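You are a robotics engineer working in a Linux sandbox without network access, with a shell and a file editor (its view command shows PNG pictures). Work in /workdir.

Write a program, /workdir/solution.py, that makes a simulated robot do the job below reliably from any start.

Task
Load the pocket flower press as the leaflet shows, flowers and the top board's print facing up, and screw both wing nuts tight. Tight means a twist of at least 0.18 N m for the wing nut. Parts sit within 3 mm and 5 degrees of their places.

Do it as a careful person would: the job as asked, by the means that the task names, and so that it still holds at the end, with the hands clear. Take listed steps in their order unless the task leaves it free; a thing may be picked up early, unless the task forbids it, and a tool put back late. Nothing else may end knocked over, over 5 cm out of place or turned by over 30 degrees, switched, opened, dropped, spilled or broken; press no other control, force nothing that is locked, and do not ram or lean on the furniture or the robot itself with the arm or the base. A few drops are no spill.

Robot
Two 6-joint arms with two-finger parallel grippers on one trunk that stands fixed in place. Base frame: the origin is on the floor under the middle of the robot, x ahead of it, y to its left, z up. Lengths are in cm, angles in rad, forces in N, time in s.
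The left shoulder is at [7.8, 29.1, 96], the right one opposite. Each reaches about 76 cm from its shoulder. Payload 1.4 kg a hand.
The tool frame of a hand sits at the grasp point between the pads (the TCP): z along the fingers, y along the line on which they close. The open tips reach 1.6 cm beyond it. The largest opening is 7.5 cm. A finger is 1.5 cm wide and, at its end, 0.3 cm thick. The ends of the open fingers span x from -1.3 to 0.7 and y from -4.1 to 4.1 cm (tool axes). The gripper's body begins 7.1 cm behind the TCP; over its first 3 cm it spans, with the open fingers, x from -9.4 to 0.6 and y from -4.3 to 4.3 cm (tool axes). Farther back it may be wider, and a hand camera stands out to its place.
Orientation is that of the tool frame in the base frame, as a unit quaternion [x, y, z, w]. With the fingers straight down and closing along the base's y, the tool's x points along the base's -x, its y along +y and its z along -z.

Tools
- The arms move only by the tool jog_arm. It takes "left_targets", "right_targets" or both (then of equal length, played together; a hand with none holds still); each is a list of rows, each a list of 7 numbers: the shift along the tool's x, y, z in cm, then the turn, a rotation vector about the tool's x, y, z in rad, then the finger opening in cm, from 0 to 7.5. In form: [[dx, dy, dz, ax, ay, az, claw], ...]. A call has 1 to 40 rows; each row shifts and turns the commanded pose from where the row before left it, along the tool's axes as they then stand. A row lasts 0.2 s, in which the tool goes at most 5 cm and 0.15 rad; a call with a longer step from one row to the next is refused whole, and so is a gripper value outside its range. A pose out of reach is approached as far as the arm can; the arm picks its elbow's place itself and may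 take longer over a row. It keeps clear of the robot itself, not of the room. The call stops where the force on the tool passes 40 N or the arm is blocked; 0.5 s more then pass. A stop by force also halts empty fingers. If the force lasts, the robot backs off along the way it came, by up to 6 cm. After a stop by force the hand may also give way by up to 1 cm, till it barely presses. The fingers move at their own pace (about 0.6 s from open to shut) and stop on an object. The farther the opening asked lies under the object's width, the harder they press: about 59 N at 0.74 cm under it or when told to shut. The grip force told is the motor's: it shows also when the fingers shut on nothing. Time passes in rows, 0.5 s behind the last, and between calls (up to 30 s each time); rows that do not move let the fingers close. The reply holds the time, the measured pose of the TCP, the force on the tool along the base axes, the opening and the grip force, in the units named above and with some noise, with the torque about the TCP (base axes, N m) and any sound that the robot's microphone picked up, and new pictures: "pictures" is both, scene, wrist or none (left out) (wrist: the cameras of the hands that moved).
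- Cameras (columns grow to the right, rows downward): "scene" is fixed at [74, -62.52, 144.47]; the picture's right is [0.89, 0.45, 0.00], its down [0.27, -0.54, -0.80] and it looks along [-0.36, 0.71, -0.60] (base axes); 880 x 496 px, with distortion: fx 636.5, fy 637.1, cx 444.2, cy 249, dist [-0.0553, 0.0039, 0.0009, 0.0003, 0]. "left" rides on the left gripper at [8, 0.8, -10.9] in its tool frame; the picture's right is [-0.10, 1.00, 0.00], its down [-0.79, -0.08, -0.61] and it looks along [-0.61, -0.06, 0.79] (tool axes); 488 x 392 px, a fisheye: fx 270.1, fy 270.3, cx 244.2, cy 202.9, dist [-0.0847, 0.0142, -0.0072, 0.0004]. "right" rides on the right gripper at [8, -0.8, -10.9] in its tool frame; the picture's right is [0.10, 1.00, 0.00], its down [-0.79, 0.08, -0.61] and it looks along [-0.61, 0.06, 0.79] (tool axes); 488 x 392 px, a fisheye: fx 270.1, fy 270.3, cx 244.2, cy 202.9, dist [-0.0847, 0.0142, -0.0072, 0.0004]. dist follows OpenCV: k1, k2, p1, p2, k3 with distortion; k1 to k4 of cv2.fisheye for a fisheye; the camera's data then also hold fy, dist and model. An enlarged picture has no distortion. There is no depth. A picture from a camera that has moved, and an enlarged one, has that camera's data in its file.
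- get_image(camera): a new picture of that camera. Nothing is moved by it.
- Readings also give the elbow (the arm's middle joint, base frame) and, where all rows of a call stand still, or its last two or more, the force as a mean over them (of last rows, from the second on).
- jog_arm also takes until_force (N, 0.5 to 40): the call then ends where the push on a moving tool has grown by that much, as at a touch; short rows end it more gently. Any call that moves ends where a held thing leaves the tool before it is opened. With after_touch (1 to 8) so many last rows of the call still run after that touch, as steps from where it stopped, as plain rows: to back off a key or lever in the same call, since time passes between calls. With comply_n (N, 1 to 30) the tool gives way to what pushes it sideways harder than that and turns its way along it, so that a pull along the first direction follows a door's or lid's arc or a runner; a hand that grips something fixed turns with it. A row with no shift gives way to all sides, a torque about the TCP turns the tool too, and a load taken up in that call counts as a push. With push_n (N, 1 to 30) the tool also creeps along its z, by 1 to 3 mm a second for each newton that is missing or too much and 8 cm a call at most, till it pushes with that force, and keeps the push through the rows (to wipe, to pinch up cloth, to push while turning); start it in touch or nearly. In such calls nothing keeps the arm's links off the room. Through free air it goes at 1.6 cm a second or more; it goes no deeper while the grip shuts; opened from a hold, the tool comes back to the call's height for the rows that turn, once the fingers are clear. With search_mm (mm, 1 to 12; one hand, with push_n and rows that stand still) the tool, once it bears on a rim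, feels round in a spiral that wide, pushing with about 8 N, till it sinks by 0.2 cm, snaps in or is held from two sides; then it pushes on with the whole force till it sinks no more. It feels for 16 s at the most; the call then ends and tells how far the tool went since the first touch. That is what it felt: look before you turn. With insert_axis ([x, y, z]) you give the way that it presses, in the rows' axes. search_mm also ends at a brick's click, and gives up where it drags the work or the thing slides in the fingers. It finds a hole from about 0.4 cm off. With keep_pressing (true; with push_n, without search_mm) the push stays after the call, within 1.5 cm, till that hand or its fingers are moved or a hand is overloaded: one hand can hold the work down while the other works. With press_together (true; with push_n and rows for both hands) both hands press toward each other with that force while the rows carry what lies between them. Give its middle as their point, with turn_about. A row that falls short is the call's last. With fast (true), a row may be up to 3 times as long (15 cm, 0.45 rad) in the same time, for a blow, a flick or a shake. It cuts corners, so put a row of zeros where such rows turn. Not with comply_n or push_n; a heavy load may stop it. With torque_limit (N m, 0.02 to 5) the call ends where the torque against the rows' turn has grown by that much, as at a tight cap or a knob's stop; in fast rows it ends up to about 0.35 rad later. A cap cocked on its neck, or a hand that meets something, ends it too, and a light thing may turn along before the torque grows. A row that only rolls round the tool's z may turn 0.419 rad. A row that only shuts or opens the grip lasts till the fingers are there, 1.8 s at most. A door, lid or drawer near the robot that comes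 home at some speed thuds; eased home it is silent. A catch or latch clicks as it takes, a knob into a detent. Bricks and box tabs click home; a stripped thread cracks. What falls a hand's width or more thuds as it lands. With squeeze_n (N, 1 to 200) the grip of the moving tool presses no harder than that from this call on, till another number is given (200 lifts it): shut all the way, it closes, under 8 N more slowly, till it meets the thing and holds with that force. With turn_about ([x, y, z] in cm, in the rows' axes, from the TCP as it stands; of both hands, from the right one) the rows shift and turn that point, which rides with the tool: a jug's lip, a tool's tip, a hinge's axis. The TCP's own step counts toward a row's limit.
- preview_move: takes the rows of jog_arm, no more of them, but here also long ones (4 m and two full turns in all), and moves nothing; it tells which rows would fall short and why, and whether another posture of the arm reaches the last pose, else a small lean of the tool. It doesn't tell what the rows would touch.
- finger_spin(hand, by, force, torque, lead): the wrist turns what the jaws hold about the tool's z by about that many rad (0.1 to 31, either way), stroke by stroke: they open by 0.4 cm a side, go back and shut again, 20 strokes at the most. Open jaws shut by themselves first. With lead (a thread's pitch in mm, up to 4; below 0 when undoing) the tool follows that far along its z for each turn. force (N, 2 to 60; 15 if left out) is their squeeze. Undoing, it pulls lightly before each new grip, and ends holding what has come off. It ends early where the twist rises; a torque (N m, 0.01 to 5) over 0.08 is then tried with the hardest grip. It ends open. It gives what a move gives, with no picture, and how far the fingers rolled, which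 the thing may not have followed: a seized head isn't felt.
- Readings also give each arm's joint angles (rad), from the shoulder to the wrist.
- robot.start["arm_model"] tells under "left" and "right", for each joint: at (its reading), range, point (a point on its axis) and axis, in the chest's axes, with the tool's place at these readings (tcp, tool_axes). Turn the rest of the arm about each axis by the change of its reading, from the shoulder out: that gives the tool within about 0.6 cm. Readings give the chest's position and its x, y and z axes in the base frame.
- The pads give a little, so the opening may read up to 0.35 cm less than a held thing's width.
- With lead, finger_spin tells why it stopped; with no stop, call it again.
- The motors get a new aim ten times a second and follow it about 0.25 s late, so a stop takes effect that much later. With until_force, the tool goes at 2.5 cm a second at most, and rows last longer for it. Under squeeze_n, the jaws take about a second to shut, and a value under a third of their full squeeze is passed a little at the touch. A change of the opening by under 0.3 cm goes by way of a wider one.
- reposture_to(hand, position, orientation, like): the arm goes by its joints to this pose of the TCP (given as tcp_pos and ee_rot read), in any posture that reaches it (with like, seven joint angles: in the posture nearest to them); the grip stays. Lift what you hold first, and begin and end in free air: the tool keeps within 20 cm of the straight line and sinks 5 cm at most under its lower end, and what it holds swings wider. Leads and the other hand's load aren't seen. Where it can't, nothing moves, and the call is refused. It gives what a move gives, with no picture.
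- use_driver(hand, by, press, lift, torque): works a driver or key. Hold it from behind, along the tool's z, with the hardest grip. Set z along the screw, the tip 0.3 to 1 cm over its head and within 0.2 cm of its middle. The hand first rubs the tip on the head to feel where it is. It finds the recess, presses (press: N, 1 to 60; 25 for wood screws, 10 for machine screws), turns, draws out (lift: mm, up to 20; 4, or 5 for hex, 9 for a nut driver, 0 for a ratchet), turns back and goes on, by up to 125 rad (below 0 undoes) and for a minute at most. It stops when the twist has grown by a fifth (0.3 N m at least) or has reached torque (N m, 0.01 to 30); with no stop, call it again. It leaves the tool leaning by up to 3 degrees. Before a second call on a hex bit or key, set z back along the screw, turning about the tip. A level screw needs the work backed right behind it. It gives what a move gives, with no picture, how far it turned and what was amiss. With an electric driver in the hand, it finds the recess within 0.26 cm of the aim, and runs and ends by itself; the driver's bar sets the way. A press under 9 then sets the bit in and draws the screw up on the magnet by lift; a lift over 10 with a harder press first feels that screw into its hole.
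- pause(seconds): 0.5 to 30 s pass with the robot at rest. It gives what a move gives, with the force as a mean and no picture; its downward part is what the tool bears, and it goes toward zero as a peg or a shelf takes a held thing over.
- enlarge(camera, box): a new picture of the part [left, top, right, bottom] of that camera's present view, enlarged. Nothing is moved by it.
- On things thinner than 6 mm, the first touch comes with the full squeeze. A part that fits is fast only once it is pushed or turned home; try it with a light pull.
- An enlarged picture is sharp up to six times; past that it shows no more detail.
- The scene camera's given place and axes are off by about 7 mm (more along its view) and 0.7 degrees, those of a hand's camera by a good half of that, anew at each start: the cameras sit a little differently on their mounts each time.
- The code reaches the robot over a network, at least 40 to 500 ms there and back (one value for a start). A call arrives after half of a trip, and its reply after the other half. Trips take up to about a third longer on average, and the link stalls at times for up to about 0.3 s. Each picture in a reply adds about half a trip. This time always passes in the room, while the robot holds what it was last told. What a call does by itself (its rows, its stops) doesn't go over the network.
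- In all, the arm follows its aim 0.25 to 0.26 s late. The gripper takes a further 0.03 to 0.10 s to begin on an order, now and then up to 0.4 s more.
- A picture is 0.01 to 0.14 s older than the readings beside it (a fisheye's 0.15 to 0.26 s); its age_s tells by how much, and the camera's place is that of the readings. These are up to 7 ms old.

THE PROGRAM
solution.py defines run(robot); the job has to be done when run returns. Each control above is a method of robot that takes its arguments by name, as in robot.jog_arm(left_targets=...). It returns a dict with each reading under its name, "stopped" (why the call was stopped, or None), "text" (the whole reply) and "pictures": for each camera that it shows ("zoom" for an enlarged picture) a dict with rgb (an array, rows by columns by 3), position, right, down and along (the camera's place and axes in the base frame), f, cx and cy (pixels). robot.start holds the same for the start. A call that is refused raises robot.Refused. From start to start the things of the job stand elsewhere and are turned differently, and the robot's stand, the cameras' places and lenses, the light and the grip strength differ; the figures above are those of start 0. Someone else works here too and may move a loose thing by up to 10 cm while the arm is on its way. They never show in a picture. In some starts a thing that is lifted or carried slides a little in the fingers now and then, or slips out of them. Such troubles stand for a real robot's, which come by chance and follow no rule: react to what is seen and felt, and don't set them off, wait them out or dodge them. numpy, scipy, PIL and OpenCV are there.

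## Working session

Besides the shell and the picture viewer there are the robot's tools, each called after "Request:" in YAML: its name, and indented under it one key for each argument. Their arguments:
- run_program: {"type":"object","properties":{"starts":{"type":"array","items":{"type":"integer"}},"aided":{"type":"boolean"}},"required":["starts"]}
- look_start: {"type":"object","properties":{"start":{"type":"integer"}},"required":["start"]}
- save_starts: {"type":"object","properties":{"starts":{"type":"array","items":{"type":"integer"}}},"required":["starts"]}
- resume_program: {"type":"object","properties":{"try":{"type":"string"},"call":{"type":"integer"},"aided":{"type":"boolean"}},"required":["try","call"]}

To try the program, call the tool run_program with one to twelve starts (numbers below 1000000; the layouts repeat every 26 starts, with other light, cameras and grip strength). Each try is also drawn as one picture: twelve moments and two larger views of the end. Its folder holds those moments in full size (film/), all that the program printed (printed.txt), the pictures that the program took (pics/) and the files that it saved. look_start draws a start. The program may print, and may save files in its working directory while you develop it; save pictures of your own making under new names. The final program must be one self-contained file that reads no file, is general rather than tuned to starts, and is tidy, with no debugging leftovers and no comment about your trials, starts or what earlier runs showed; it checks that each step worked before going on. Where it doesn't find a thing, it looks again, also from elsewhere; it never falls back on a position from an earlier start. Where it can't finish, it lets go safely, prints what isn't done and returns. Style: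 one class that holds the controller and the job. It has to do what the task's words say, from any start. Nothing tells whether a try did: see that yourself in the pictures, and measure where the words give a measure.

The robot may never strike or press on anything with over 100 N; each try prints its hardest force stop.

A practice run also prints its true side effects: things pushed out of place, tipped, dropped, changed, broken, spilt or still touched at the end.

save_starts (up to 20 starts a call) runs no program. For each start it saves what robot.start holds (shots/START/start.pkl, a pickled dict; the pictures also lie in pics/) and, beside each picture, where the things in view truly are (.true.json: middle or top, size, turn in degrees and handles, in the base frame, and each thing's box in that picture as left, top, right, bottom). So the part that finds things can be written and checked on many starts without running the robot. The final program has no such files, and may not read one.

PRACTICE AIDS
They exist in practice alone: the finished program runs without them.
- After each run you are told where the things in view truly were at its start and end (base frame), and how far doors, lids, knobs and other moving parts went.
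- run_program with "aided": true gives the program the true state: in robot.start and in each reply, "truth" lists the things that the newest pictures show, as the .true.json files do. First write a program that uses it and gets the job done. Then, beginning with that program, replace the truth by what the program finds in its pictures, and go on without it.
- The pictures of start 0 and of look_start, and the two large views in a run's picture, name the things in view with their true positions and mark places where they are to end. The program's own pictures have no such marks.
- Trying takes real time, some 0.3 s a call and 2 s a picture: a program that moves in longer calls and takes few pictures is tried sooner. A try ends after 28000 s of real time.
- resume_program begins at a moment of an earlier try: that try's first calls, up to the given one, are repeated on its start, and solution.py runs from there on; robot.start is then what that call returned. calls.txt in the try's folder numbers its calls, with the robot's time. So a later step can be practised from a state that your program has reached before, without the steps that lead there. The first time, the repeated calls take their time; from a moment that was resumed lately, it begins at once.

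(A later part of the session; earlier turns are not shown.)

```bash
cd /workdir && cat src/g_core.py
```

```text
FRICTION = np.array([4.5, 14.0, 10.0, 6.0, 8.0, 6.5]) / 1000    # rad by which each joint trails its command
PLAY = 0.0031                                                   # rad of slack between the first motor and the arm
OPEN = 7.5
CARRY = 86.0                                                    # tool height that clears everything on the table
CARD_SQUEEZE, PART_SQUEEZE, HOLD_SQUEEZE = 8.0, 30.0, 20.0
NUT_OPEN = 5.5
LEAD, NEARLY_DOWN = 0.1, 0.05                                   # the thread's pitch; the gap under a nut that calls for care
TIGHT, VERY_TIGHT = 0.36, 0.56                                  # N m as read, of which up to 0.1 is the wrist's friction
PROBES = [(0, 0), (0, 0), (-0.15, 0), (0, 0.12), (0.15, 0), (0, -0.12), (-0.3, 0)]    # aims round a bolt, try by try
PINCH = np.array([0.1, 0.0, 1.15])                              # where the pads hold a small part, in tool axes


class Unfinished(Exception):
    """A step of the job that could not be done."""


class Slipped(Exception):
    """What a hand carried has left its fingers."""


class FlowerPress:
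    """Drives both arms and loads the press."""

    def __init__(self, robot):
        self.robot = robot
        self.left, self.right = self.arms = [self.make_arm(robot.start, side) for side in ("left", "right")]
        self.seen, self.loose = [], []
        self.press = None
        self.top = np.eye(4)
        self.washers = set()
        self.wings = {}
        self.home = None
        self.parts_near = self.polar(self.right, 0.33, 49, TABLE)

    @property
    def stack(self):
        return self.top[2, 3]

    # ---- arm state -------------------------------------------------------------------------------------------

    @staticmethod
    def make_arm(start, side):
        arm = arm_geometry(start["arm_model"][side], np.array(start["chest position"]))
        arm.side, arm.hub = side, arm.points[0] * [1, 1, 0]
        arm.read, arm.swivel, arm.aim = arm.at.copy(), arm.at[0], arm.at.copy()
        arm.opening = arm.width = min(start[side + "_width"], OPEN)
        arm.camera = make_view(start["pictures"][side])
        arm.given_mount = arm.mount = inverse(arm.tool) @ arm.camera.pose
        arm.offsets, arm.zoom, arm.calibrated, arm.held = np.zeros(6), 1.0, False, None
        return arm

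    @staticmethod
    def linked(arm):
        """The motors' readings, with the first joint where its slack has left it."""
        return np.r_[arm.swivel, arm.read[1:]]

    def tool(self, arm):
        """Where the tool truly is."""
        return forward(arm, self.linked(arm) + arm.offsets)

    @staticmethod
    def aimed(arm):
        return forward(arm, arm.aim + arm.offsets)

    @staticmethod
    def margin(arm, pose):
        """How far the joints stay from their limits at a true tool pose; negative if it is out of reach."""
        joints, margin = joints_for(arm, pose)
        return min(margin, joints_for(arm, forward(arm, joints - arm.offsets))[1])

    @staticmethod
    def note_joints(arm, joints):
        arm.read = joints
        arm.swivel = np.clip(arm.swivel, joints[0] - PLAY, joints[0] + PLAY)

    def note_readings(self, reply):
        weights = np.r_[[80.0] * 3, [800.0] * 3]
        for arm in self.arms:
            joints = np.array(reply[arm.side + "_joint angles"])[JOINTS]
            pose, jacobian = forward(arm, joints, True)
            told = frame(reply[arm.side + "_tcp_pos"], Rotation.from_quat(reply[arm.side + "_ee_rot"]).as_matrix())
            rows = jacobian * weights[:, None]
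            finer = np.linalg.solve(rows.T @ rows + np.eye(6) * 1700 ** 2, rows.T @ (difference(told, pose) * weights))
            self.note_joints(arm, joints + finer)
            arm.width, arm.twist = reply[arm.side + "_width"], reply[arm.side + "_torque"][2]

    # ---- motion ----------------------------------------------------------------------------------------------

    @staticmethod
    def rows_between(arm, start, aim):
        """The fewest rows that lead from one joint aim to the next, each as its aim and its step."""
        for count in itertools.count(1):
            aims = np.linspace(start, aim, count + 1)
            poses = [forward(arm, joints) for joints in aims]
            steps = [step_between(*pair) for pair in zip(poses, poses[1:])]
            if all(np.linalg.norm(step[:3]) < 4.8 and np.linalg.norm(step[3:]) < 0.146 for step in steps):
                return list(zip(aims[1:], steps))

    def jog(self, arm, aims, openings=None, **options):
        """Send joint aims (as the motors read them), one a row. Returns False if the robot stopped early."""
        openings = np.clip(np.broadcast_to(arm.opening if openings is None else openings, len(aims)), 0, OPEN)
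        plan, start = [], arm.aim
        for aim, opening in zip(aims, openings):
            plan += [(*row, float(opening)) for row in self.rows_between(arm, start, aim)]
            start = aim
        for first in range(0, len(plan), 40):
            rows = []
            for aim, step, opening in plan[first:first + 40]:
                rows.append([*step.tolist(), opening])
                arm.swivel = np.clip(arm.swivel, aim[0] - PLAY - FRICTION[0], aim[0] + PLAY + FRICTION[0])
                arm.aim, arm.opening = aim, opening
            reply = self.robot.jog_arm(**{arm.side + "_targets": rows}, **options)
            self.note_readings(reply)
            stopped = reply["stopped"] or "out of reach" in reply["text"]
            if stopped:
                arm.aim = arm.read.copy()
            if arm.held and arm.opening == 0 and (arm.width < arm.held.width - 0.6 or "left the tool" in reply["text"]):
                raise Slipped()
            if stopped:
                return False
        return True

    @staticmethod
    def led(start, path):
        """Aims that lead each joint along a path by its friction."""
        aims, lead = [], np.zeros(6)
        for before, joints in zip([start] + path, path):
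            lead = np.clip(lead + (joints - before) / 0.004, -1, 1)
            aims.append(joints + lead * FRICTION)
        return aims

    def follow(self, arm, path, openings=None):
        """Take the joints along a path and ease off at the end."""
        aims = self.led(arm.read, path)
        if np.ndim(openings):
            openings = [*openings, openings[-1], openings[-1]]
        return self.jog(arm, aims + [aims[-1], path[-1]], openings)

    @staticmethod
    def trim(arm):
        """At rest in free air the command lies within friction of the readings; draw the record of it that way."""
        arm.aim = arm.aim - 0.6 * np.clip(arm.aim - arm.read, -2 * FRICTION, 2 * FRICTION)
        return True

    @staticmethod
    def line_to(arm, start, goal, pace=1.0):
        """Joint aims that take the tool along a straight line, starting and ending gently."""
        end = joints_for(arm, goal)[0] - arm.offsets
        first, last = forward(arm, start), forward(arm, end)
        way = difference(last, first)
        size = max(np.linalg.norm(way[:3]) / 2.5, np.linalg.norm(way[3:]) / 0.08, np.abs(end - start).max() / 0.085)
        shares = np.linspace(0, 1, int(np.ceil(size / pace + 0.5)) + 1)[1:]
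        aims = []
        for share in shares ** 2 * (3 - 2 * shares):
            rough = start + (end - start) * share
            joints, margin = joints_for(arm, frame(first[:3, 3] + way[:3] * share, forward(arm, rough)[:3, :3]))
            aims.append(joints if margin > 0 else rough)
        return aims

    def move(self, arm, *goals, opening=None, pace=1.0):
        """Go through true tool poses in straight lines."""
        path = [arm.read]
        for goal in goals:
            path += self.line_to(arm, path[-1], goal, pace)
        return self.follow(arm, path[1:], opening)

    @staticmethod
    def wound(arm, pose, axis, angle):
        """The joint aim for a tool pose turned clockwise about the upright through a point."""
        return joints_for(arm, level(axis, -angle) @ frame(-axis) @ pose)[0] - arm.offsets

    def jacobian_at(self, arm, point):
        """The true tool pose, and how the joints shift a point of the tool and turn it."""
        pose, jacobian = forward(arm, self.linked(arm) + arm.offsets, True)
        jacobian[:3] += np.cross(jacobian[3:].T, apply(pose, point) - pose[:3, 3]).T
        return pose, jacobian

    def feel_down(self, arm, point, depth, radius, twist=0.0, rows=26):
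        """Sink while the wrist circles a point of the tool, so that a hole there finds the bolt under it."""
        pose, jacobian = self.jacobian_at(arm, point)
        sink = joints_for(arm, shifted(pose, -UP * depth))[0] - joints_for(arm, pose)[0]
        wrist, path = np.linalg.inv(jacobian[[0, 1, 5]][:, 3:]), []
        for row in range(1, rows + 1):
            size, angle = min(row / (0.6 * rows), 1.0, (rows - row) / 2), row * 1.1
            sway = wrist @ [radius * np.cos(angle), radius * np.sin(angle), twist * np.sin(0.62 * angle)]
            path.append(arm.read + sink * min(1.25 * row / rows, 1.0) + np.r_[0, 0, 0, sway * size])
        self.follow(arm, path)

    def settle(self, arm, goal, point=(0, 0, 0), tolerance=(0.05, 0.15, 0.02, 0.005), tries=10):
        """Nudge the joints until a point of the tool is at its goal.

        `tolerance` is sideways and upward (cm), then of tilt and heading (rad). The wrist takes the small errors.
        """
        scale = np.array(tolerance)[[0, 0, 1, 2, 2, 3]]
        effort, drift, point = np.ones(6), np.zeros(6), frame(point)
        for _ in range(tries):
            pose, jacobian = self.jacobian_at(arm, point[:3, 3])
            error = difference(goal @ point, pose @ point) / scale
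            if np.abs(error).max() < 1:
                return True
            weights = np.where(np.abs(error) < 0.7, [2, 2, 0.3, 0.3, 0.3, 1], [2, 2, 1, 1, 1, 1])
            rows = jacobian / scale[:, None] * weights[:, None]
            change = np.linalg.solve(rows.T @ rows + np.diag([60, 20, 20, 10, 10, 10]) ** 2, rows.T @ (error * weights))
            active = np.abs(change) > [0.004, 0.003, 0.004, 0.0008, 0.0008, 0.002]
            rows = rows * active
            change = np.linalg.solve(rows.T @ rows + np.eye(6) * 25, rows.T @ (error * weights))
            if np.abs(change).max() > 0.2:
                return False
            before, end = arm.read, arm.read + change
            if active[0]:
                end[0] = arm.swivel + change[0] + PLAY * np.sign(change[0])
            push = end + np.sign(change) * FRICTION * effort * active
            if not self.jog(arm, [push - drift, push - drift, end - drift]):
                return False
            drift[1:4] += np.where(np.abs(arm.read - end) > 0.007, 0.8 * (arm.read - end), 0.0)[1:4]
            done = (arm.read - before)[active] / (end - before)[active]
            effort[active] *= np.where(done < 0.4, 1.3, np.where(done > 1.6, 0.7, 1.0))
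        return False

    def grip(self, arm, opening, squeeze=None):
        options = {} if squeeze is None else {"squeeze_n": squeeze}
        self.jog(arm, [arm.aim] * 3, opening, **options)

    @staticmethod
    def bearing(arm, point):
        """Direction and distance of a point from the arm's upright axis."""
        way = np.asarray(point)[:2] - arm.hub[:2]
        return np.arctan2(way[1], way[0]), np.hypot(*way)

    @staticmethod
    def polar(arm, bearing, distance, height):
        return arm.hub + [distance * np.cos(bearing), distance * np.sin(bearing), height]

    def within_reach(self, arm, pose):
        """The pose, drawn toward the arm's axis as far as needed to reach it."""
        inward = unit((arm.hub - pose[:3, 3]) * [1, 1, 0])
        for step in np.arange(0, 25, 0.5):
            if self.margin(arm, shifted(pose, inward * step)) > 0.03:
                return shifted(pose, inward * step)
        return pose

    def travel(self, arm, goal, opening=None):
        """Go to a pose over the things on the table; a wide swing is made with the arm drawn in."""
        def raised(pose):
            return self.within_reach(arm, shifted(pose, UP * max(0.0, CARRY - pose[2, 3])))

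        start = self.aimed(arm)
        if np.linalg.norm((goal - start)[:2, 3]) < 2.0:
            return self.move(arm, goal, opening=opening)
        (first, near), (last, far) = self.bearing(arm, start[:3, 3]), self.bearing(arm, goal[:3, 3])
        stops = [raised(start)] if start[2, 3] < CARRY - 0.5 else []
        if abs(last - first) > 0.35:
            halfway = forward(arm, (arm.aim + joints_for(arm, goal)[0]) / 2)
            distance = max(min(near, far) - 16 * min(abs(last - first), 0.7), 27.0)
            stops.append(self.within_reach(arm, frame(self.polar(arm, (first + last) / 2, distance, max(CARRY + 1, halfway[2, 3])), halfway[:3, :3])))
        stops += [raised(goal), goal] if goal[2, 3] < CARRY - 0.5 else [goal]
        return self.move(arm, *stops, opening=opening) and self.trim(arm)

    def park(self, arm):
        bearing = 0.3 if arm is self.left else -0.7
        self.travel(arm, hand_pose(self.polar(arm, bearing, 25, 96), bearing))

    # ---- seeing ----------------------------------------------------------------------------------------------

    def posed(self, arm, view):
        """Give a hand's picture the place and focal length that the calibration now tells."""
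        view.tool = forward(arm, view.joints + arm.offsets)
        view.pose, view.focal = view.tool @ arm.mount, view.given_focal * arm.zoom
        return view

    def look(self, arm, points=None, mask_load=True):
        """A picture from the hand's camera, enlarged round the points, with the hand and its load masked."""
        area = None
        if points is not None:
            camera = Record(**{**vars(arm.camera), "pose": self.tool(arm) @ arm.mount})
            pixels = np.clip(project(camera, points), 0, camera.size)
            middle, half = (pixels.min(0) + pixels.max(0)) / 2, max(np.ptp(pixels, axis=0).max() / 2, 42)
            area = [*np.maximum(middle - half, 0).tolist(), *np.minimum(middle + half, camera.size).tolist()]
        reply = self.robot.enlarge(camera=arm.side, box=area) if area else self.robot.get_image(camera=arm.side)
        view = make_view(reply["pictures"]["zoom" if area else arm.side])
        self.note_joints(arm, joints_for(arm, view.pose @ inverse(arm.given_mount))[0])
        view.joints, view.given_focal, view.opening = self.linked(arm), view.focal, arm.width
        self.posed(arm, view)
        for body in hand_bodies(arm.width, 0.12 if arm.calibrated else 0.3):
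            cover(view, apply(view.tool, body))
        if arm.held and mask_load:
            self.mask_load(arm, view)
        return view

    @staticmethod
    def mask_load(arm, view):
        for body in arm.held.bodies:
            cover(view, apply(view.tool @ arm.held.pose, body))

    @staticmethod
    def fit_fingers(arm, view):
        bare = Record(**{**vars(view), "pose": np.eye(4), "hidden": None})
        return fit_shape(bare, lambda eye: finger_shape(view.opening), inverse(arm.mount), [0.5] * 3 + [0.001] * 3, (16, 5, 3))

    @staticmethod
    def plates_in(view, middle, radius, rough=False, height=2.1):
        """Every plate of the kit that a picture shows round a point, about so high over the table."""
        spread = [0.6, 0.4, 0.6, 0.06, 0.06, 0.05] if rough else [0.5, 0.4, 0.5, 0.015, 0.015, 0.04]
        middle = np.r_[middle[:2], TABLE + height]
        candidates = find_plates(view, middle, radius, LENGTH, WIDTH, slack=0.3 if rough else 0.2, count=9)
        found = (identify(view, candidate.pose, spread) for candidate in candidates if candidate.score > 0.22)
        return [plate for plate in found if plate]

    def remember(self, plates):
        for plate in sorted(plates, key=lambda plate: -plate.merit):
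            if all(np.linalg.norm((plate.pose - other.pose)[:2, 3]) > 4.0 for other in self.seen):
                self.seen.append(plate)

    def lookout(self, arm, bearing, pitch=0.3):
        """A wide picture of the table from above, with the arm drawn in."""
        self.travel(arm, hand_pose(self.polar(arm, bearing, 33, 98), bearing, pitch))
        return self.look(arm)

    # ---- calibration -----------------------------------------------------------------------------------------

    def adjust(self, arm, fingers, sightings, target, spread):
        """Solve for joint offsets, camera mount, focal length and the target's level pose from matched edges."""
        def equations(fit, noise):
            weights = np.sqrt(fit.near * fit.outline[:, 10]) / noise
            basis, triangle = np.linalg.qr(fit.slopes * weights[:, None])
            return triangle, basis.T @ (fit.miss * weights)

        def residuals(x):
            mount, place = nudged(arm.given_mount, x[6:12]), target @ level([x[13], x[14], 0], x[15])
            parts = [x / prior]
            for (triangle, miss), fit in finger_terms:
                parts.append(triangle @ np.r_[step_between(fit.pose, inverse(mount)), x[12] - np.log(fit.zoom)] - miss)
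            for (triangle, miss), whiten, view, fit in sight_terms:
                seen = inverse(forward(arm, view.joints + x[:6]) @ mount) @ place
                parts.append(whiten @ (triangle @ np.r_[step_between(fit.relative, seen), x[12] - np.log(fit.zoom)] - miss))
            return np.concatenate(parts)

        prior = np.r_[[0.03] * 5, 0.06, 0.4, 0.4, 0.6, [0.007] * 3, 0.015, spread]
        finger_terms, sight_terms = [(equations(fit, 1.0), fit) for fit in fingers], []
        for view, fit in sightings:
            triangle, miss = equations(fit, 1.5)
            pose, jacobian = forward(arm, view.joints + arm.offsets, True)
            jacobian[:3] += np.cross(jacobian[3:].T, fit.pose[:3, 3] - pose[:3, 3]).T
            wobble = triangle[:, :6] @ np.kron(np.eye(2), fit.pose[:3, :3].T) @ jacobian * 0.001
            whiten = np.linalg.inv(np.linalg.cholesky(np.eye(7) + wobble @ wobble.T))
            sight_terms.append(((triangle, miss), whiten, view, fit))
        start = np.r_[arm.offsets, step_between(arm.given_mount, arm.mount), np.log(arm.zoom), 0, 0, 0]
        result = least_squares(residuals, start, x_scale=prior, loss="soft_l1", f_scale=2.0, max_nfev=15)
        x = result.x
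        arm.offsets, arm.mount, arm.zoom = x[:6], nudged(arm.given_mount, x[6:12]), np.exp(x[12])
        misfit = np.sqrt(np.mean(result.fun[16 + 7 * len(fingers):].reshape(-1, 7) ** 2, 1))
        return target @ level([x[13], x[14], 0], x[15]), misfit

    def viewpoint(self, arm, target, swing, pitch, roll, distance, sight=(-0.33, 0, 1)):
        """A hand pose from which the target shows along `sight` (tool axes), or None if the arm can't get there."""
        heading = self.bearing(arm, target)[0] + swing
        for lean in np.arange(pitch, 0.7, 0.05):
            pose = hand_pose((0, 0, 0), heading, lean, roll)
            pose[:3, 3] = target - apply(pose, np.array([8.0, 0, -11]) + distance * unit(np.array(sight)))
            pose[2, 3] = max(pose[2, 3], CARRY)
            if self.margin(arm, pose) > 0.1:
                return pose
        return None

    def press_outline(self, eye):
        return press_shape(eye, self.top, washers=self.washers)

    def press_guesses(self, view, near, radius, **options):
        """Rough poses of the press round a pose: by the top board's print once that is on, else by its rectangle."""
        middle = near[:3, 3] + UP * self.stack
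        if self.stack > BOARD_ON:
            turns = [turn(UP * yaw) for yaw in np.arange(0, np.pi, 0.04)]
            found = [match for match in match_shape(view, lambda eye: sprig_edges(), middle, radius, turns, 5.0, 0.1) if match.score > 0.5]
        else:
            found = [plate for plate in find_plates(view, middle, radius + LENGTH / 2, LENGTH, WIDTH, **options) if plate.score > 0.2]
        return [level(each.pose[:3, 3] - UP * self.stack, yaw_of(near) + wrap(yaw_of(each.pose) - yaw_of(near), np.pi)) for each in found]

    def sight_press(self, view, guess, spread, rough):
        """Fit the press near a guess, which may be rough. Returns None if it doesn't show there."""
        guesses = [guess] + (self.press_guesses(view, guess, 7, grain=0.15, slack=0.35, count=2) if rough else [])
        fits = [fit_shape(view, self.press_outline, guess, spread, (24, 10, 4) if rough else (14, 6, 4)) for guess in guesses]
        fit = max(fits, key=lambda fit: fit.quality + marks_seen(fit))
        return fit if fit.quality > 0.45 and fit.quality + marks_seen(fit) > 1.05 else None

    def calibrate(self, arm):
        """Find the arm's joint offsets and its camera's true mount and lens from views of the press and the fingers."""
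        def stamped(view, fit):
            fit.zoom, fit.relative = arm.zoom, inverse(view.pose) @ fit.pose
            return fit

        known = any(other.calibrated for other in self.arms)
        target = level(np.r_[self.press[:2, 3], TABLE + BASE_TOP], yaw_of(self.press))
        spread = [0.2, 0.2, 0.02] if known else [3.0, 3.0, 0.2]
        place, sightings, fingers = target, [], []
        for swing, pitch, roll, distance in ((0, 0.1, 0, 27), (0, 0.5, 0, 30), (-0.9, 0.2, 0.2, 24), (-0.4, 0.1, -0.25, 23),
                                             (0.1, 0.25, 0.25, 22), (0.7, 0.15, -0.1, 25), (0.3, 0.3, 0.1, 26), (0, 0, 0, 22)):
            mirror = 1 if arm is self.left else -1
            pose = self.viewpoint(arm, place[:3, 3], swing * mirror, pitch, roll * mirror, distance)
            if pose is None:
                continue
            self.travel(arm, pose, OPEN)
            if not fingers:
                view = self.look(arm, apply(self.tool(arm), box((0.7,), (-6.5, 6.5), (2, -5))))
                fingers = [stamped(view, fit) for fit in [self.fit_fingers(arm, view)] if fit.quality > 0.6]
            rough = len(sightings) < 3
            margin = 4.0 if not sightings else 1.5
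            view = self.look(arm, apply(place, box((-8 - margin, 8 + margin), (-3 - margin, 3 + margin), (0, 3))))
            fit = self.sight_press(view, place, [0.6] * 3 + [0.05] * 3 if rough else [0.4] * 3 + [0.02] * 3, rough)
            if fit:
                sightings.append((view, stamped(view, fit)))
                place, misfit = self.adjust(arm, fingers, sightings, target, spread)
        for _ in range(2):
            views = [self.posed(arm, view) for view, _ in sightings]
            fits = [self.sight_press(view, place, [0.1] * 3 + [0.003] * 3, False) for view in views]
            sightings = [(view, stamped(view, fit)) for view, fit in zip(views, fits) if fit]
            if len(sightings) < 5 or not fingers:
                return False
            place, misfit = self.adjust(arm, fingers, sightings, target, spread)
        self.press, arm.calibrated = place, np.sum(misfit < 2.5) >= 5
        return arm.calibrated

    def calibrate_right(self):
        for _ in range(3):
            self.park(self.left)
            done = self.calibrate(self.right)
            self.park(self.right)
            if done:
                return
            self.locate_press(self.left)
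        raise Unfinished("the right hand's camera could not be set by the press")

    def survey(self):
        """Find the press, calibrate both arms on it and note where the plates lie."""
        arm, views = self.left, []
        self.park(self.right)
        for bearing in (-0.55, -0.8, -0.25, 0.1):
            views.append(self.lookout(arm, bearing))
            plates = self.plates_in(views[-1], self.polar(arm, bearing, 45, 0), 34, rough=True)
            for press in sorted((plate for plate in plates if plate.kind == "press"), key=lambda plate: -plate.merit):
                self.press = press.pose
                if self.calibrate(arm):
                    self.remember(self.plates_in(self.posed(arm, views[-1]), self.polar(arm, bearing, 48, 0), 38))
                    return self.calibrate_right()
        raise Unfinished("the base of the press was not found")
```

```bash
cd /workdir && cat src/h_cards.py src/k_job.py src/z_run.py
```

```text
    # ---- keeping track of the press --------------------------------------------------------------------------

    def facing(self, arm, pose):
        """The same plate pose with its x pointing away from the arm."""
        away = np.cos(yaw_of(pose) - self.bearing(arm, pose[:3, 3])[0]) >= 0
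        return pose if away else pose @ level((0, 0, 0), np.pi)

    def press_box(self, margin):
        return apply(self.press, box((-8 - margin, 8 + margin), (-2.6 - margin, 2.6 + margin), (-1, BOLT_HEIGHT)))

    def over_press(self, pose, radius):
        return np.linalg.norm((pose - self.press)[:2, 3]) < radius

    def note_press(self, pose):
        yaw = yaw_of(self.press)
        self.press = level(np.r_[pose[:2, 3], TABLE + BASE_TOP], yaw + wrap(yaw_of(pose) - yaw, np.pi))

    def check_press(self, view):
        """Fit the press at its known place in a picture that shows all of it."""
        fit = self.sight_press(view, self.press, [0.4, 0.4, 0.1, 0.003, 0.003, 0.04], False)
        fit = fit or self.sight_press(view, self.press, [0.8, 0.8, 0.15, 0.005, 0.005, 0.06], True)
        if fit is None or fit.shown < 0.7:
            return False
        self.note_press(fit.pose)
        return True

    def find_press(self, arm, skip=0):
        """Look at the press from above, and for it if it isn't where it stood. Returns the picture that shows it, or None."""
        for swing, distance in ((0, 24), (-0.4, 30), (0.4, 30), (0, 34), (-0.7, 26), (0.7, 26))[skip:]:
            sight = (-0.2, 0.55 * np.sign(arm.hub[1]), 1) if arm.held else (-0.33, 0, 1)
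            pose = self.viewpoint(arm, self.press[:3, 3], swing, 0.1, 0, distance, sight)
            if pose is None:
                continue
            self.travel(arm, pose)
            for _ in range(2):
                view = self.look(arm, self.press_box(1.5))
                if self.check_press(view):
                    return view
                wide = self.look(arm)
                fits = [self.sight_press(wide, guess, [0.5, 0.4, 0.15, 0.005, 0.005, 0.04], False)
                        for guess in self.press_guesses(wide, self.press, 18, count=8)]
                fits = [fit for fit in fits if fit and fit.shown > 0.8 and marks_seen(fit) > 0.6]
                if not fits:
                    break
                self.note_press(max(fits, key=lambda fit: fit.quality + marks_seen(fit)).pose)
        return None

    def locate_press(self, arm):
        if self.find_press(arm) is None:
            raise Unfinished("the press was lost from sight")

    # ---- cards and top board ---------------------------------------------------------------------------------

    def search(self, kind):
        """Look over the table until a plate of this kind shows."""
        bearings = (0.25, -0.1, -0.5, -0.85, 0.55) if kind in ("daisy", "board") else (-0.55, -0.8, -0.3, 0.1, -1.05)
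        for pitch in (0.3, 0.55, 0.05):
            for bearing in bearings:
                view = self.lookout(self.left, bearing, pitch)
                for height in (2.1, 0.6):
                    plates = self.plates_in(view, self.polar(self.left, bearing, 40 + 25 * pitch, 0), 38, pitch != 0.3, height)
                    self.remember(plate for plate in plates if plate.kind == kind or not self.over_press(plate.pose, 3))
                    if any(plate.kind == kind for plate in self.seen):
                        return
        raise Unfinished(f"the {kind} was not found")

    @staticmethod
    def holding(spot, pitch, depth, heading=0.0, roll=0.0):
        """The tool pose that has a spot between the pads and the shorter fingertip `depth` below it."""
        pose = hand_pose((0, 0, 0), heading, pitch, roll)
        along = 1.6 - (depth - 0.62 * np.sin(pitch)) / np.cos(pitch)
        return shifted(pose, spot - apply(pose, (0, 0, along)))

    def plan_card_grip(self, arm, card, thickness, fallen):
        """The plainest way to take a card: the pose to come down in, the pose to close in and the card's pose then.

        Far cards are taken near their end with a leaning hand. One that lies far across the arm's line is turned on
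        its rest as the fingers close, which keeps the wrist over the way that the arm came by.
        """
        bearing, distance = self.bearing(arm, card[:3, 3])
        across = wrap(bearing - yaw_of(card))
        side, press, best = np.sign(across), self.facing(arm, self.press), None
        depth = thickness / 2 + (-0.03 if self.over_press(card, 4) else 0.15) if fallen else 0.6 + thickness / 8
        for pitch, roll, slant, back in itertools.product(np.radians(range(9, 56, 3)), (0, 0.1, 0.19), (0, 0.26, 0.47), (2.5, 4, 5.5, 6.3, 7)):
            stray = max(0.0, abs(across) - slant - 0.35) * (distance > 55)
            cost = np.degrees(pitch + 2 * max(0.0, pitch - 0.65) + 1.5 * roll + 0.9 * slant + 4 * stray) + 2.0 * back
            if (roll and fallen) or back > 7.3 - 2 * slant or (best and cost > best.cost):
                continue
            spot, dip = np.array([-back, 0, -thickness / 2]), depth + 0.45 * WIDTH * np.sin(roll)
            turned = card @ level((0, 0, 0), side * slant)
            first = card @ self.holding(spot, pitch, dip, side * slant, side * roll)
            last = turned @ self.holding(spot, pitch, dip, 0, side * roll)
            at_pick = min(self.margin(arm, first), self.margin(arm, shifted(first, UP * 2)) + 0.04)
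            at_press = min(self.margin(arm, shifted(press @ inverse(turned) @ last, UP * height)) for height in (0, 5))
            cost += 60 * max(0.0, 0.3 - at_pick) + 100 * max(0.0, 0.15 - at_pick) + 30 * max(0.0, 0.7 - at_press)
            if min(at_pick, at_press) > 0.05 and (best is None or cost < best.cost):
                best = Record(cost=cost, first=first, last=last, card=turned, slant=slant)
        return best

    def sight_card(self, arm, kind, guess):
        """The pose of a card that lies near `guess`, level or aslant, or None; and whether it showed closely."""
        def merit(fit):
            return fit.quality + marks_seen(fit)

        view = self.look(arm, apply(guess, box((-10, 10), (-4.5, 4.5), (0, -1))))
        spread = [0.7, 0.5, 0.5, 0.025, 0.025, 0.04]
        fit = fit_shape(view, plate_shape(kind), guess, spread, (36, 16, 6, 4))
        if merit(fit) < 1.5:
            plates = find_plates(view, np.r_[guess[:2, 3], TABLE + 1.6], 13, LENGTH, WIDTH, 0.15, 0.45, 2)
            aslant = [fit_shape(view, plate_shape(kind), start @ frame(rotation=turn(np.array([roll, 0, 0]))),
                               [1.0, 0.6, 1.0, 0.15, 0.08, 0.06], (30, 14, 6, 4))
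                      for start in [plate.pose for plate in plates] + [guess] for roll in (-0.3, 0, 0.3)]
            aslant = max(aslant, key=merit)
            flat = fit_shape(view, plate_shape(kind), level(aslant.pose[:3, 3], yaw_of(aslant.pose)), spread, (16, 6, 4))
            fit = aslant if merit(aslant) > max(merit(fit), merit(flat)) + 0.15 else max(fit, flat, key=merit)
        if fit.quality > 0.45 and marks_seen(fit) > 0.6 and face_kind(view, fit.pose) in (FACES[kind], None):
            return fit.pose, True
        wide = self.look(arm)
        poses = [plate.pose for height in (2.1, 0.6) for plate in self.plates_in(wide, guess[:3, 3], 22, height=height) if plate.kind == kind]
        return min(poses, key=lambda pose: np.linalg.norm((pose - guess)[:2, 3]), default=None), False

    def resting(self, card, thickness):
        """A measured pose put right by what the card can lie on, and whether the card is off its rest."""
        if card[2, 2] < 0.998:
            return shifted(card, UP * max(0.0, TABLE + thickness - card[2, 3])), True
        on_table = card[2, 3] - thickness < TABLE + REST_HEIGHT / 2
        return level(np.r_[card[:2, 3], TABLE + thickness if on_table else card[2, 3]], yaw_of(card)), on_table or self.over_press(card, 4)

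    def let_go(self, arm, opening=OPEN):
        """Open the fingers and lift the hand clear."""
        arm.held = None
        self.grip(arm, opening)
        here = self.tool(arm)
        self.move(arm, self.within_reach(arm, shifted(here, UP * 2)), self.within_reach(arm, shifted(here, UP * max(CARRY + 1 - here[2, 3], 2.5))))

    def put_back(self, arm):
        """Return what the hand may still hold to where it was taken."""
        goal, middle = arm.held.origin @ inverse(arm.held.pose), arm.held.pose[:3, 3]
        self.travel(arm, self.within_reach(arm, shifted(goal, UP * 1.2)))
        self.settle(arm, shifted(goal, UP * 1.2), middle, (0.06, 0.2, 0.03, 0.03), 6)
        self.feel_down(arm, middle, 1.3, 0.1, rows=16)

    def take_card(self, arm, kind):
        """Grip a card across its width and lift it. Returns whether the fingers closed on it."""
        if not any(plate.kind == kind for plate in self.seen):
            self.search(kind)
        plate = max((plate for plate in self.seen if plate.kind == kind), key=lambda plate: plate.merit)
        self.seen = [other for other in self.seen if other is not plate]
        card, steady, thickness = plate.pose, False, THICKNESS[kind]
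        for _ in range(5):
            card, fallen = self.resting(self.facing(arm, card), thickness)
            grip = self.plan_card_grip(arm, card, thickness, fallen)
            if grip is None:
                raise Unfinished(f"the {kind} lies out of reach")
            if steady:
                break
            self.travel(arm, self.within_reach(arm, shifted(grip.first, UP * 6)), OPEN)
            guess, (card, closely) = card, self.sight_card(arm, kind, card)
            if card is None:
                return False
            steady = closely and np.linalg.norm((card - guess)[:2, 3]) < 2.0
        self.move(arm, shifted(grip.first, UP * 2), opening=WIDTH + 1.5 if fallen and not grip.slant else OPEN)
        self.settle(arm, shifted(grip.first, UP * 2), tolerance=(0.2, 0.5, 0.02, 0.015), tries=3)
        self.move(arm, grip.first, pace=0.5)
        self.settle(arm, grip.first, tolerance=(0.25, 0.15, 0.02, 0.02), tries=5)
        if grip.slant:
            path = self.line_to(arm, arm.read, grip.last, 0.3)
            self.follow(arm, path, np.linspace(OPEN, WIDTH + 1.0, len(path)))
            self.settle(arm, grip.last, tolerance=(0.25, 0.15, 0.02, 0.02), tries=3)
        self.grip(arm, 0.0, CARD_SQUEEZE)
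        if not WIDTH - 0.4 < arm.width < WIDTH + 0.08:
            self.let_go(arm)
            self.seen.append(Record(kind=kind, pose=grip.card, merit=9.0))
            return False
        arm.held = Record(kind=kind, pose=inverse(self.tool(arm)) @ grip.card, origin=grip.card, width=WIDTH,
                          bodies=[box((-8.1, 8.1), (-2.7, 2.7), (0.05, -thickness - 0.05))])
        self.move(arm, shifted(grip.last, UP * 1.5), self.within_reach(arm, shifted(grip.last, UP * 6)), pace=0.7)
        return True

    def see_card(self, arm, also=()):
        """Measure how the card lies in the fingers. Returns the picture with the card masked, or None if it's gone."""
        held = arm.held
        view = self.look(arm, np.vstack([apply(self.tool(arm) @ held.pose, held.bodies[0] * 1.12), *also]), mask_load=False)
        for spread, reaches in (([0.3, 0.2, 0.3, 0.03, 0.05, 0.02], (20, 6, 4)), ([0.8, 0.3, 0.8, 0.06, 0.2, 0.08], (80, 40, 12, 4))):
            fit = fit_shape(view, plate_shape(held.kind), view.tool @ held.pose, spread, reaches)
            if arm.width > WIDTH - 0.6 and fit.quality > 0.5 and fit.quality + marks_seen(fit) > 0.95:
                held.pose = inverse(view.tool) @ fit.pose
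                self.mask_load(arm, view)
                return view
        return None

    def lower_card(self, arm, goal, press):
        """Bring the card down over the bolts; `goal` is the tool's pose as they just meet. Returns whether it went on."""
        middle = arm.held.pose[:3, 3]
        self.move(arm, shifted(goal, UP * 0.45), pace=0.5)
        self.settle(arm, shifted(goal, UP * 0.35), middle, (0.06, 0.15, 0.015, 0.005), tries=7)
        self.feel_down(arm, middle, apply(self.tool(arm), middle)[2] - apply(goal, middle)[2] + 1.1, 0.13, 0.008)
        if self.see_card(arm) is None:
            return False
        holes = apply(inverse(press) @ self.tool(arm) @ arm.held.pose, box((-HOLE_X, HOLE_X), (0,), (-THICKNESS[arm.held.kind],)))
        return holes[:, 2].max() < BOLT_HEIGHT - 0.35

    def thread_card(self, arm):
        """Pass the held card over both bolts and lower it onto the stack. Returns False if that could not be done."""
        thickness = THICKNESS[arm.held.kind]

        def tool_for(height, ahead=0.0):
            return press @ frame((ahead, 0, height + thickness)) @ inverse(arm.held.pose)

        def look_again():
            self.move(arm, self.within_reach(arm, tool_for(BOLT_HEIGHT + 4.0)))
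            self.locate_press(arm)

        for attempt in range(7):
            press = self.press = self.facing(arm, self.press)
            eye = apply(inverse(arm.held.pose), arm.mount[:3, 3])
            hidden_from = -8 + (-8 - eye[0]) * (BOLT_HEIGHT + 1.3 - self.stack) / (eye[2] + thickness)
            self.travel(arm, self.within_reach(arm, tool_for(BOLT_HEIGHT + 1.3, np.clip(-3.5 - hidden_from, 0, 4.5))))
            view = self.see_card(arm, [self.press_box(0.8)])
            if view is None:
                return False
            fit = fit_shape(view, self.press_outline, press, [0.3, 0.2, 0.04, 0.004, 0.004, 0.005], (24, 6, 4))
            if fit.quality < 0.5 or np.abs(step_between(press, fit.pose)[[0, 1, 5]] / [0.5, 0.4, 0.017]).max() > 1:
                look_again()
                continue
            press = fit.pose
            self.note_press(press)
            if self.lower_card(arm, tool_for(BOLT_HEIGHT), press):
                tips = apply(inverse(arm.held.pose), box((-0.6, 0.65), (-WIDTH / 2, WIDTH / 2), (1.6,)))
                self.move(arm, tool_for(min(self.stack + max(0.1 - thickness - tips[:, 2].min(), 0.2), BOLT_HEIGHT - 0.4)), pace=0.3)
                return True
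            self.move(arm, shifted(self.tool(arm), UP * 2.5), pace=0.5)
            if attempt % 2:
                look_again()
        return False

    def layer_is_on(self, arm, kind):
        """Whether a card of this kind now lies flat on the stack; if so, it is the stack's new top."""
        def outline(eye):
            return card_shape(eye, THICKNESS[kind], ())

        below, self.top = self.top, frame(UP * (self.stack + THICKNESS[kind]))
        for attempt in range(3):
            view = None if attempt else self.look(arm, self.press_box(1.5))
            if view is None or not self.check_press(view):
                view = self.find_press(arm, attempt)
            if view is None:
                break
            base = fit_shape(view, lambda eye: press_shape(eye, self.top, lid=False), self.press, [0.1, 0.1, 0.1, 0.006, 0.006, 0.006], (6, 4))
            card = fit_shape(view, outline, base.pose @ self.top, [0.2, 0.2, 0.3, 0.02, 0.03, 0.02], (12, 4))
            ends = apply(inverse(base.pose) @ card.pose, box((-8, 8), (0,), (0,)))
            if np.abs(ends[:, 2] - self.stack).max() < 0.5 and card.quality > 0.5 and face_kind(view, card.pose) == FACES[kind]:
                card = fit_shape(view, outline, base.pose @ self.top, [0.08, 0.08, 0.01, 0.001, 0.001, 0.008], (6, 4))
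                lie = inverse(base.pose) @ card.pose
                self.note_press(base.pose)
                self.top = level(np.r_[lie[:2, 3], self.stack], yaw_of(lie))
                return True
        self.top = below
        return False

    def lay(self, kind):
        arm = self.left
        for _ in range(9):
            try:
                if not self.take_card(arm, kind):
                    continue
                if self.see_card(arm) is None or not self.thread_card(arm):
                    self.put_back(arm)
            except Slipped:
                pass
            left_at = self.tool(arm) @ arm.held.pose
            self.let_go(arm)
            if self.over_press(left_at, 6) and self.layer_is_on(arm, kind):
                return
            self.seen.append(Record(kind=kind, pose=level(np.r_[left_at[:2, 3], TABLE + 2.0], yaw_of(left_at)), merit=9.0))
        raise Unfinished(f"the {kind} could not be laid")

    # ---- the job ---------------------------------------------------------------------------------------------

    def steps(self):
        """The leaflet's steps in their order, each with its name."""
        def part(kind, arm):
            return lambda: self.put_on(kind, self.own_end(arm))

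        return [("finding the press", self.survey),
                *((f"laying the {kind}", lambda kind=kind: self.lay(kind)) for kind in LAYERS),
                ("placing the press within both hands' reach", self.draw_near),
                ("the first washer", part("washer", self.right)),
                ("the second washer", part("washer", self.left)),
                ("the first wing nut", part("nut", self.right)),
                ("screwing the first wing nut", lambda: self.tighten(self.right, VERY_TIGHT)),
                ("the second wing nut", part("nut", self.left)),
                ("screwing the second wing nut", lambda: self.tighten(self.left, TIGHT)),
                ("trying the first wing nut again", lambda: self.tighten(self.right, TIGHT + 0.05)),
                ("sliding the press back to its place", self.slide_back)]

    def slide_press(self, place):
        """Slide the press over the table to a pose, with the left hand."""
        arm = self.left
        self.hold_press()
        self.move(arm, self.within_reach(arm, place @ inverse(self.press) @ self.tool(arm)), pace=0.25)
        self.press = place
        self.let_go(arm)
        self.locate_press(arm)

    def draw_near(self):
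        """Slide the press toward the right arm if that could not work at its bolts."""
        self.home = self.press
        excess = self.bearing(self.right, self.bolt_tip(self.own_end(self.right)))[1] - 57.0
        if excess > 1.0:
            self.slide_press(shifted(self.press, unit((self.right.hub - self.press[:3, 3]) * [1, 1, 0]) * excess))

    def slide_back(self):
        """Return the press to where it stood if the work has shifted or turned it far."""
        self.locate_press(self.left)
        for _ in range(2):
            way = difference(self.home, self.press)
            if np.linalg.norm(way[:3]) > 3.5 or abs(way[5]) > 0.38:
                self.slide_press(self.home)

    def withdraw(self):
        """Put down whatever is held and take both hands away."""
        for arm in self.arms:
            if arm.held:
                try:
                    self.put_back(arm)
                except Slipped:
                    pass
            if self.tool(arm)[2, 3] < CARRY - 0.5 or arm.held:
                self.let_go(arm)
        for arm in self.arms:
            self.park(arm)

    def run(self):
        steps = self.steps()
        try:
            while steps:
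                steps[0][1]()
                steps.pop(0)
        except (Unfinished, self.robot.Refused) as reason:
            print(f"Stopped: {reason}. Not done: {', '.join(name for name, _ in steps)}.")
        self.withdraw()


def run(robot):
    FlowerPress(robot).run()
```

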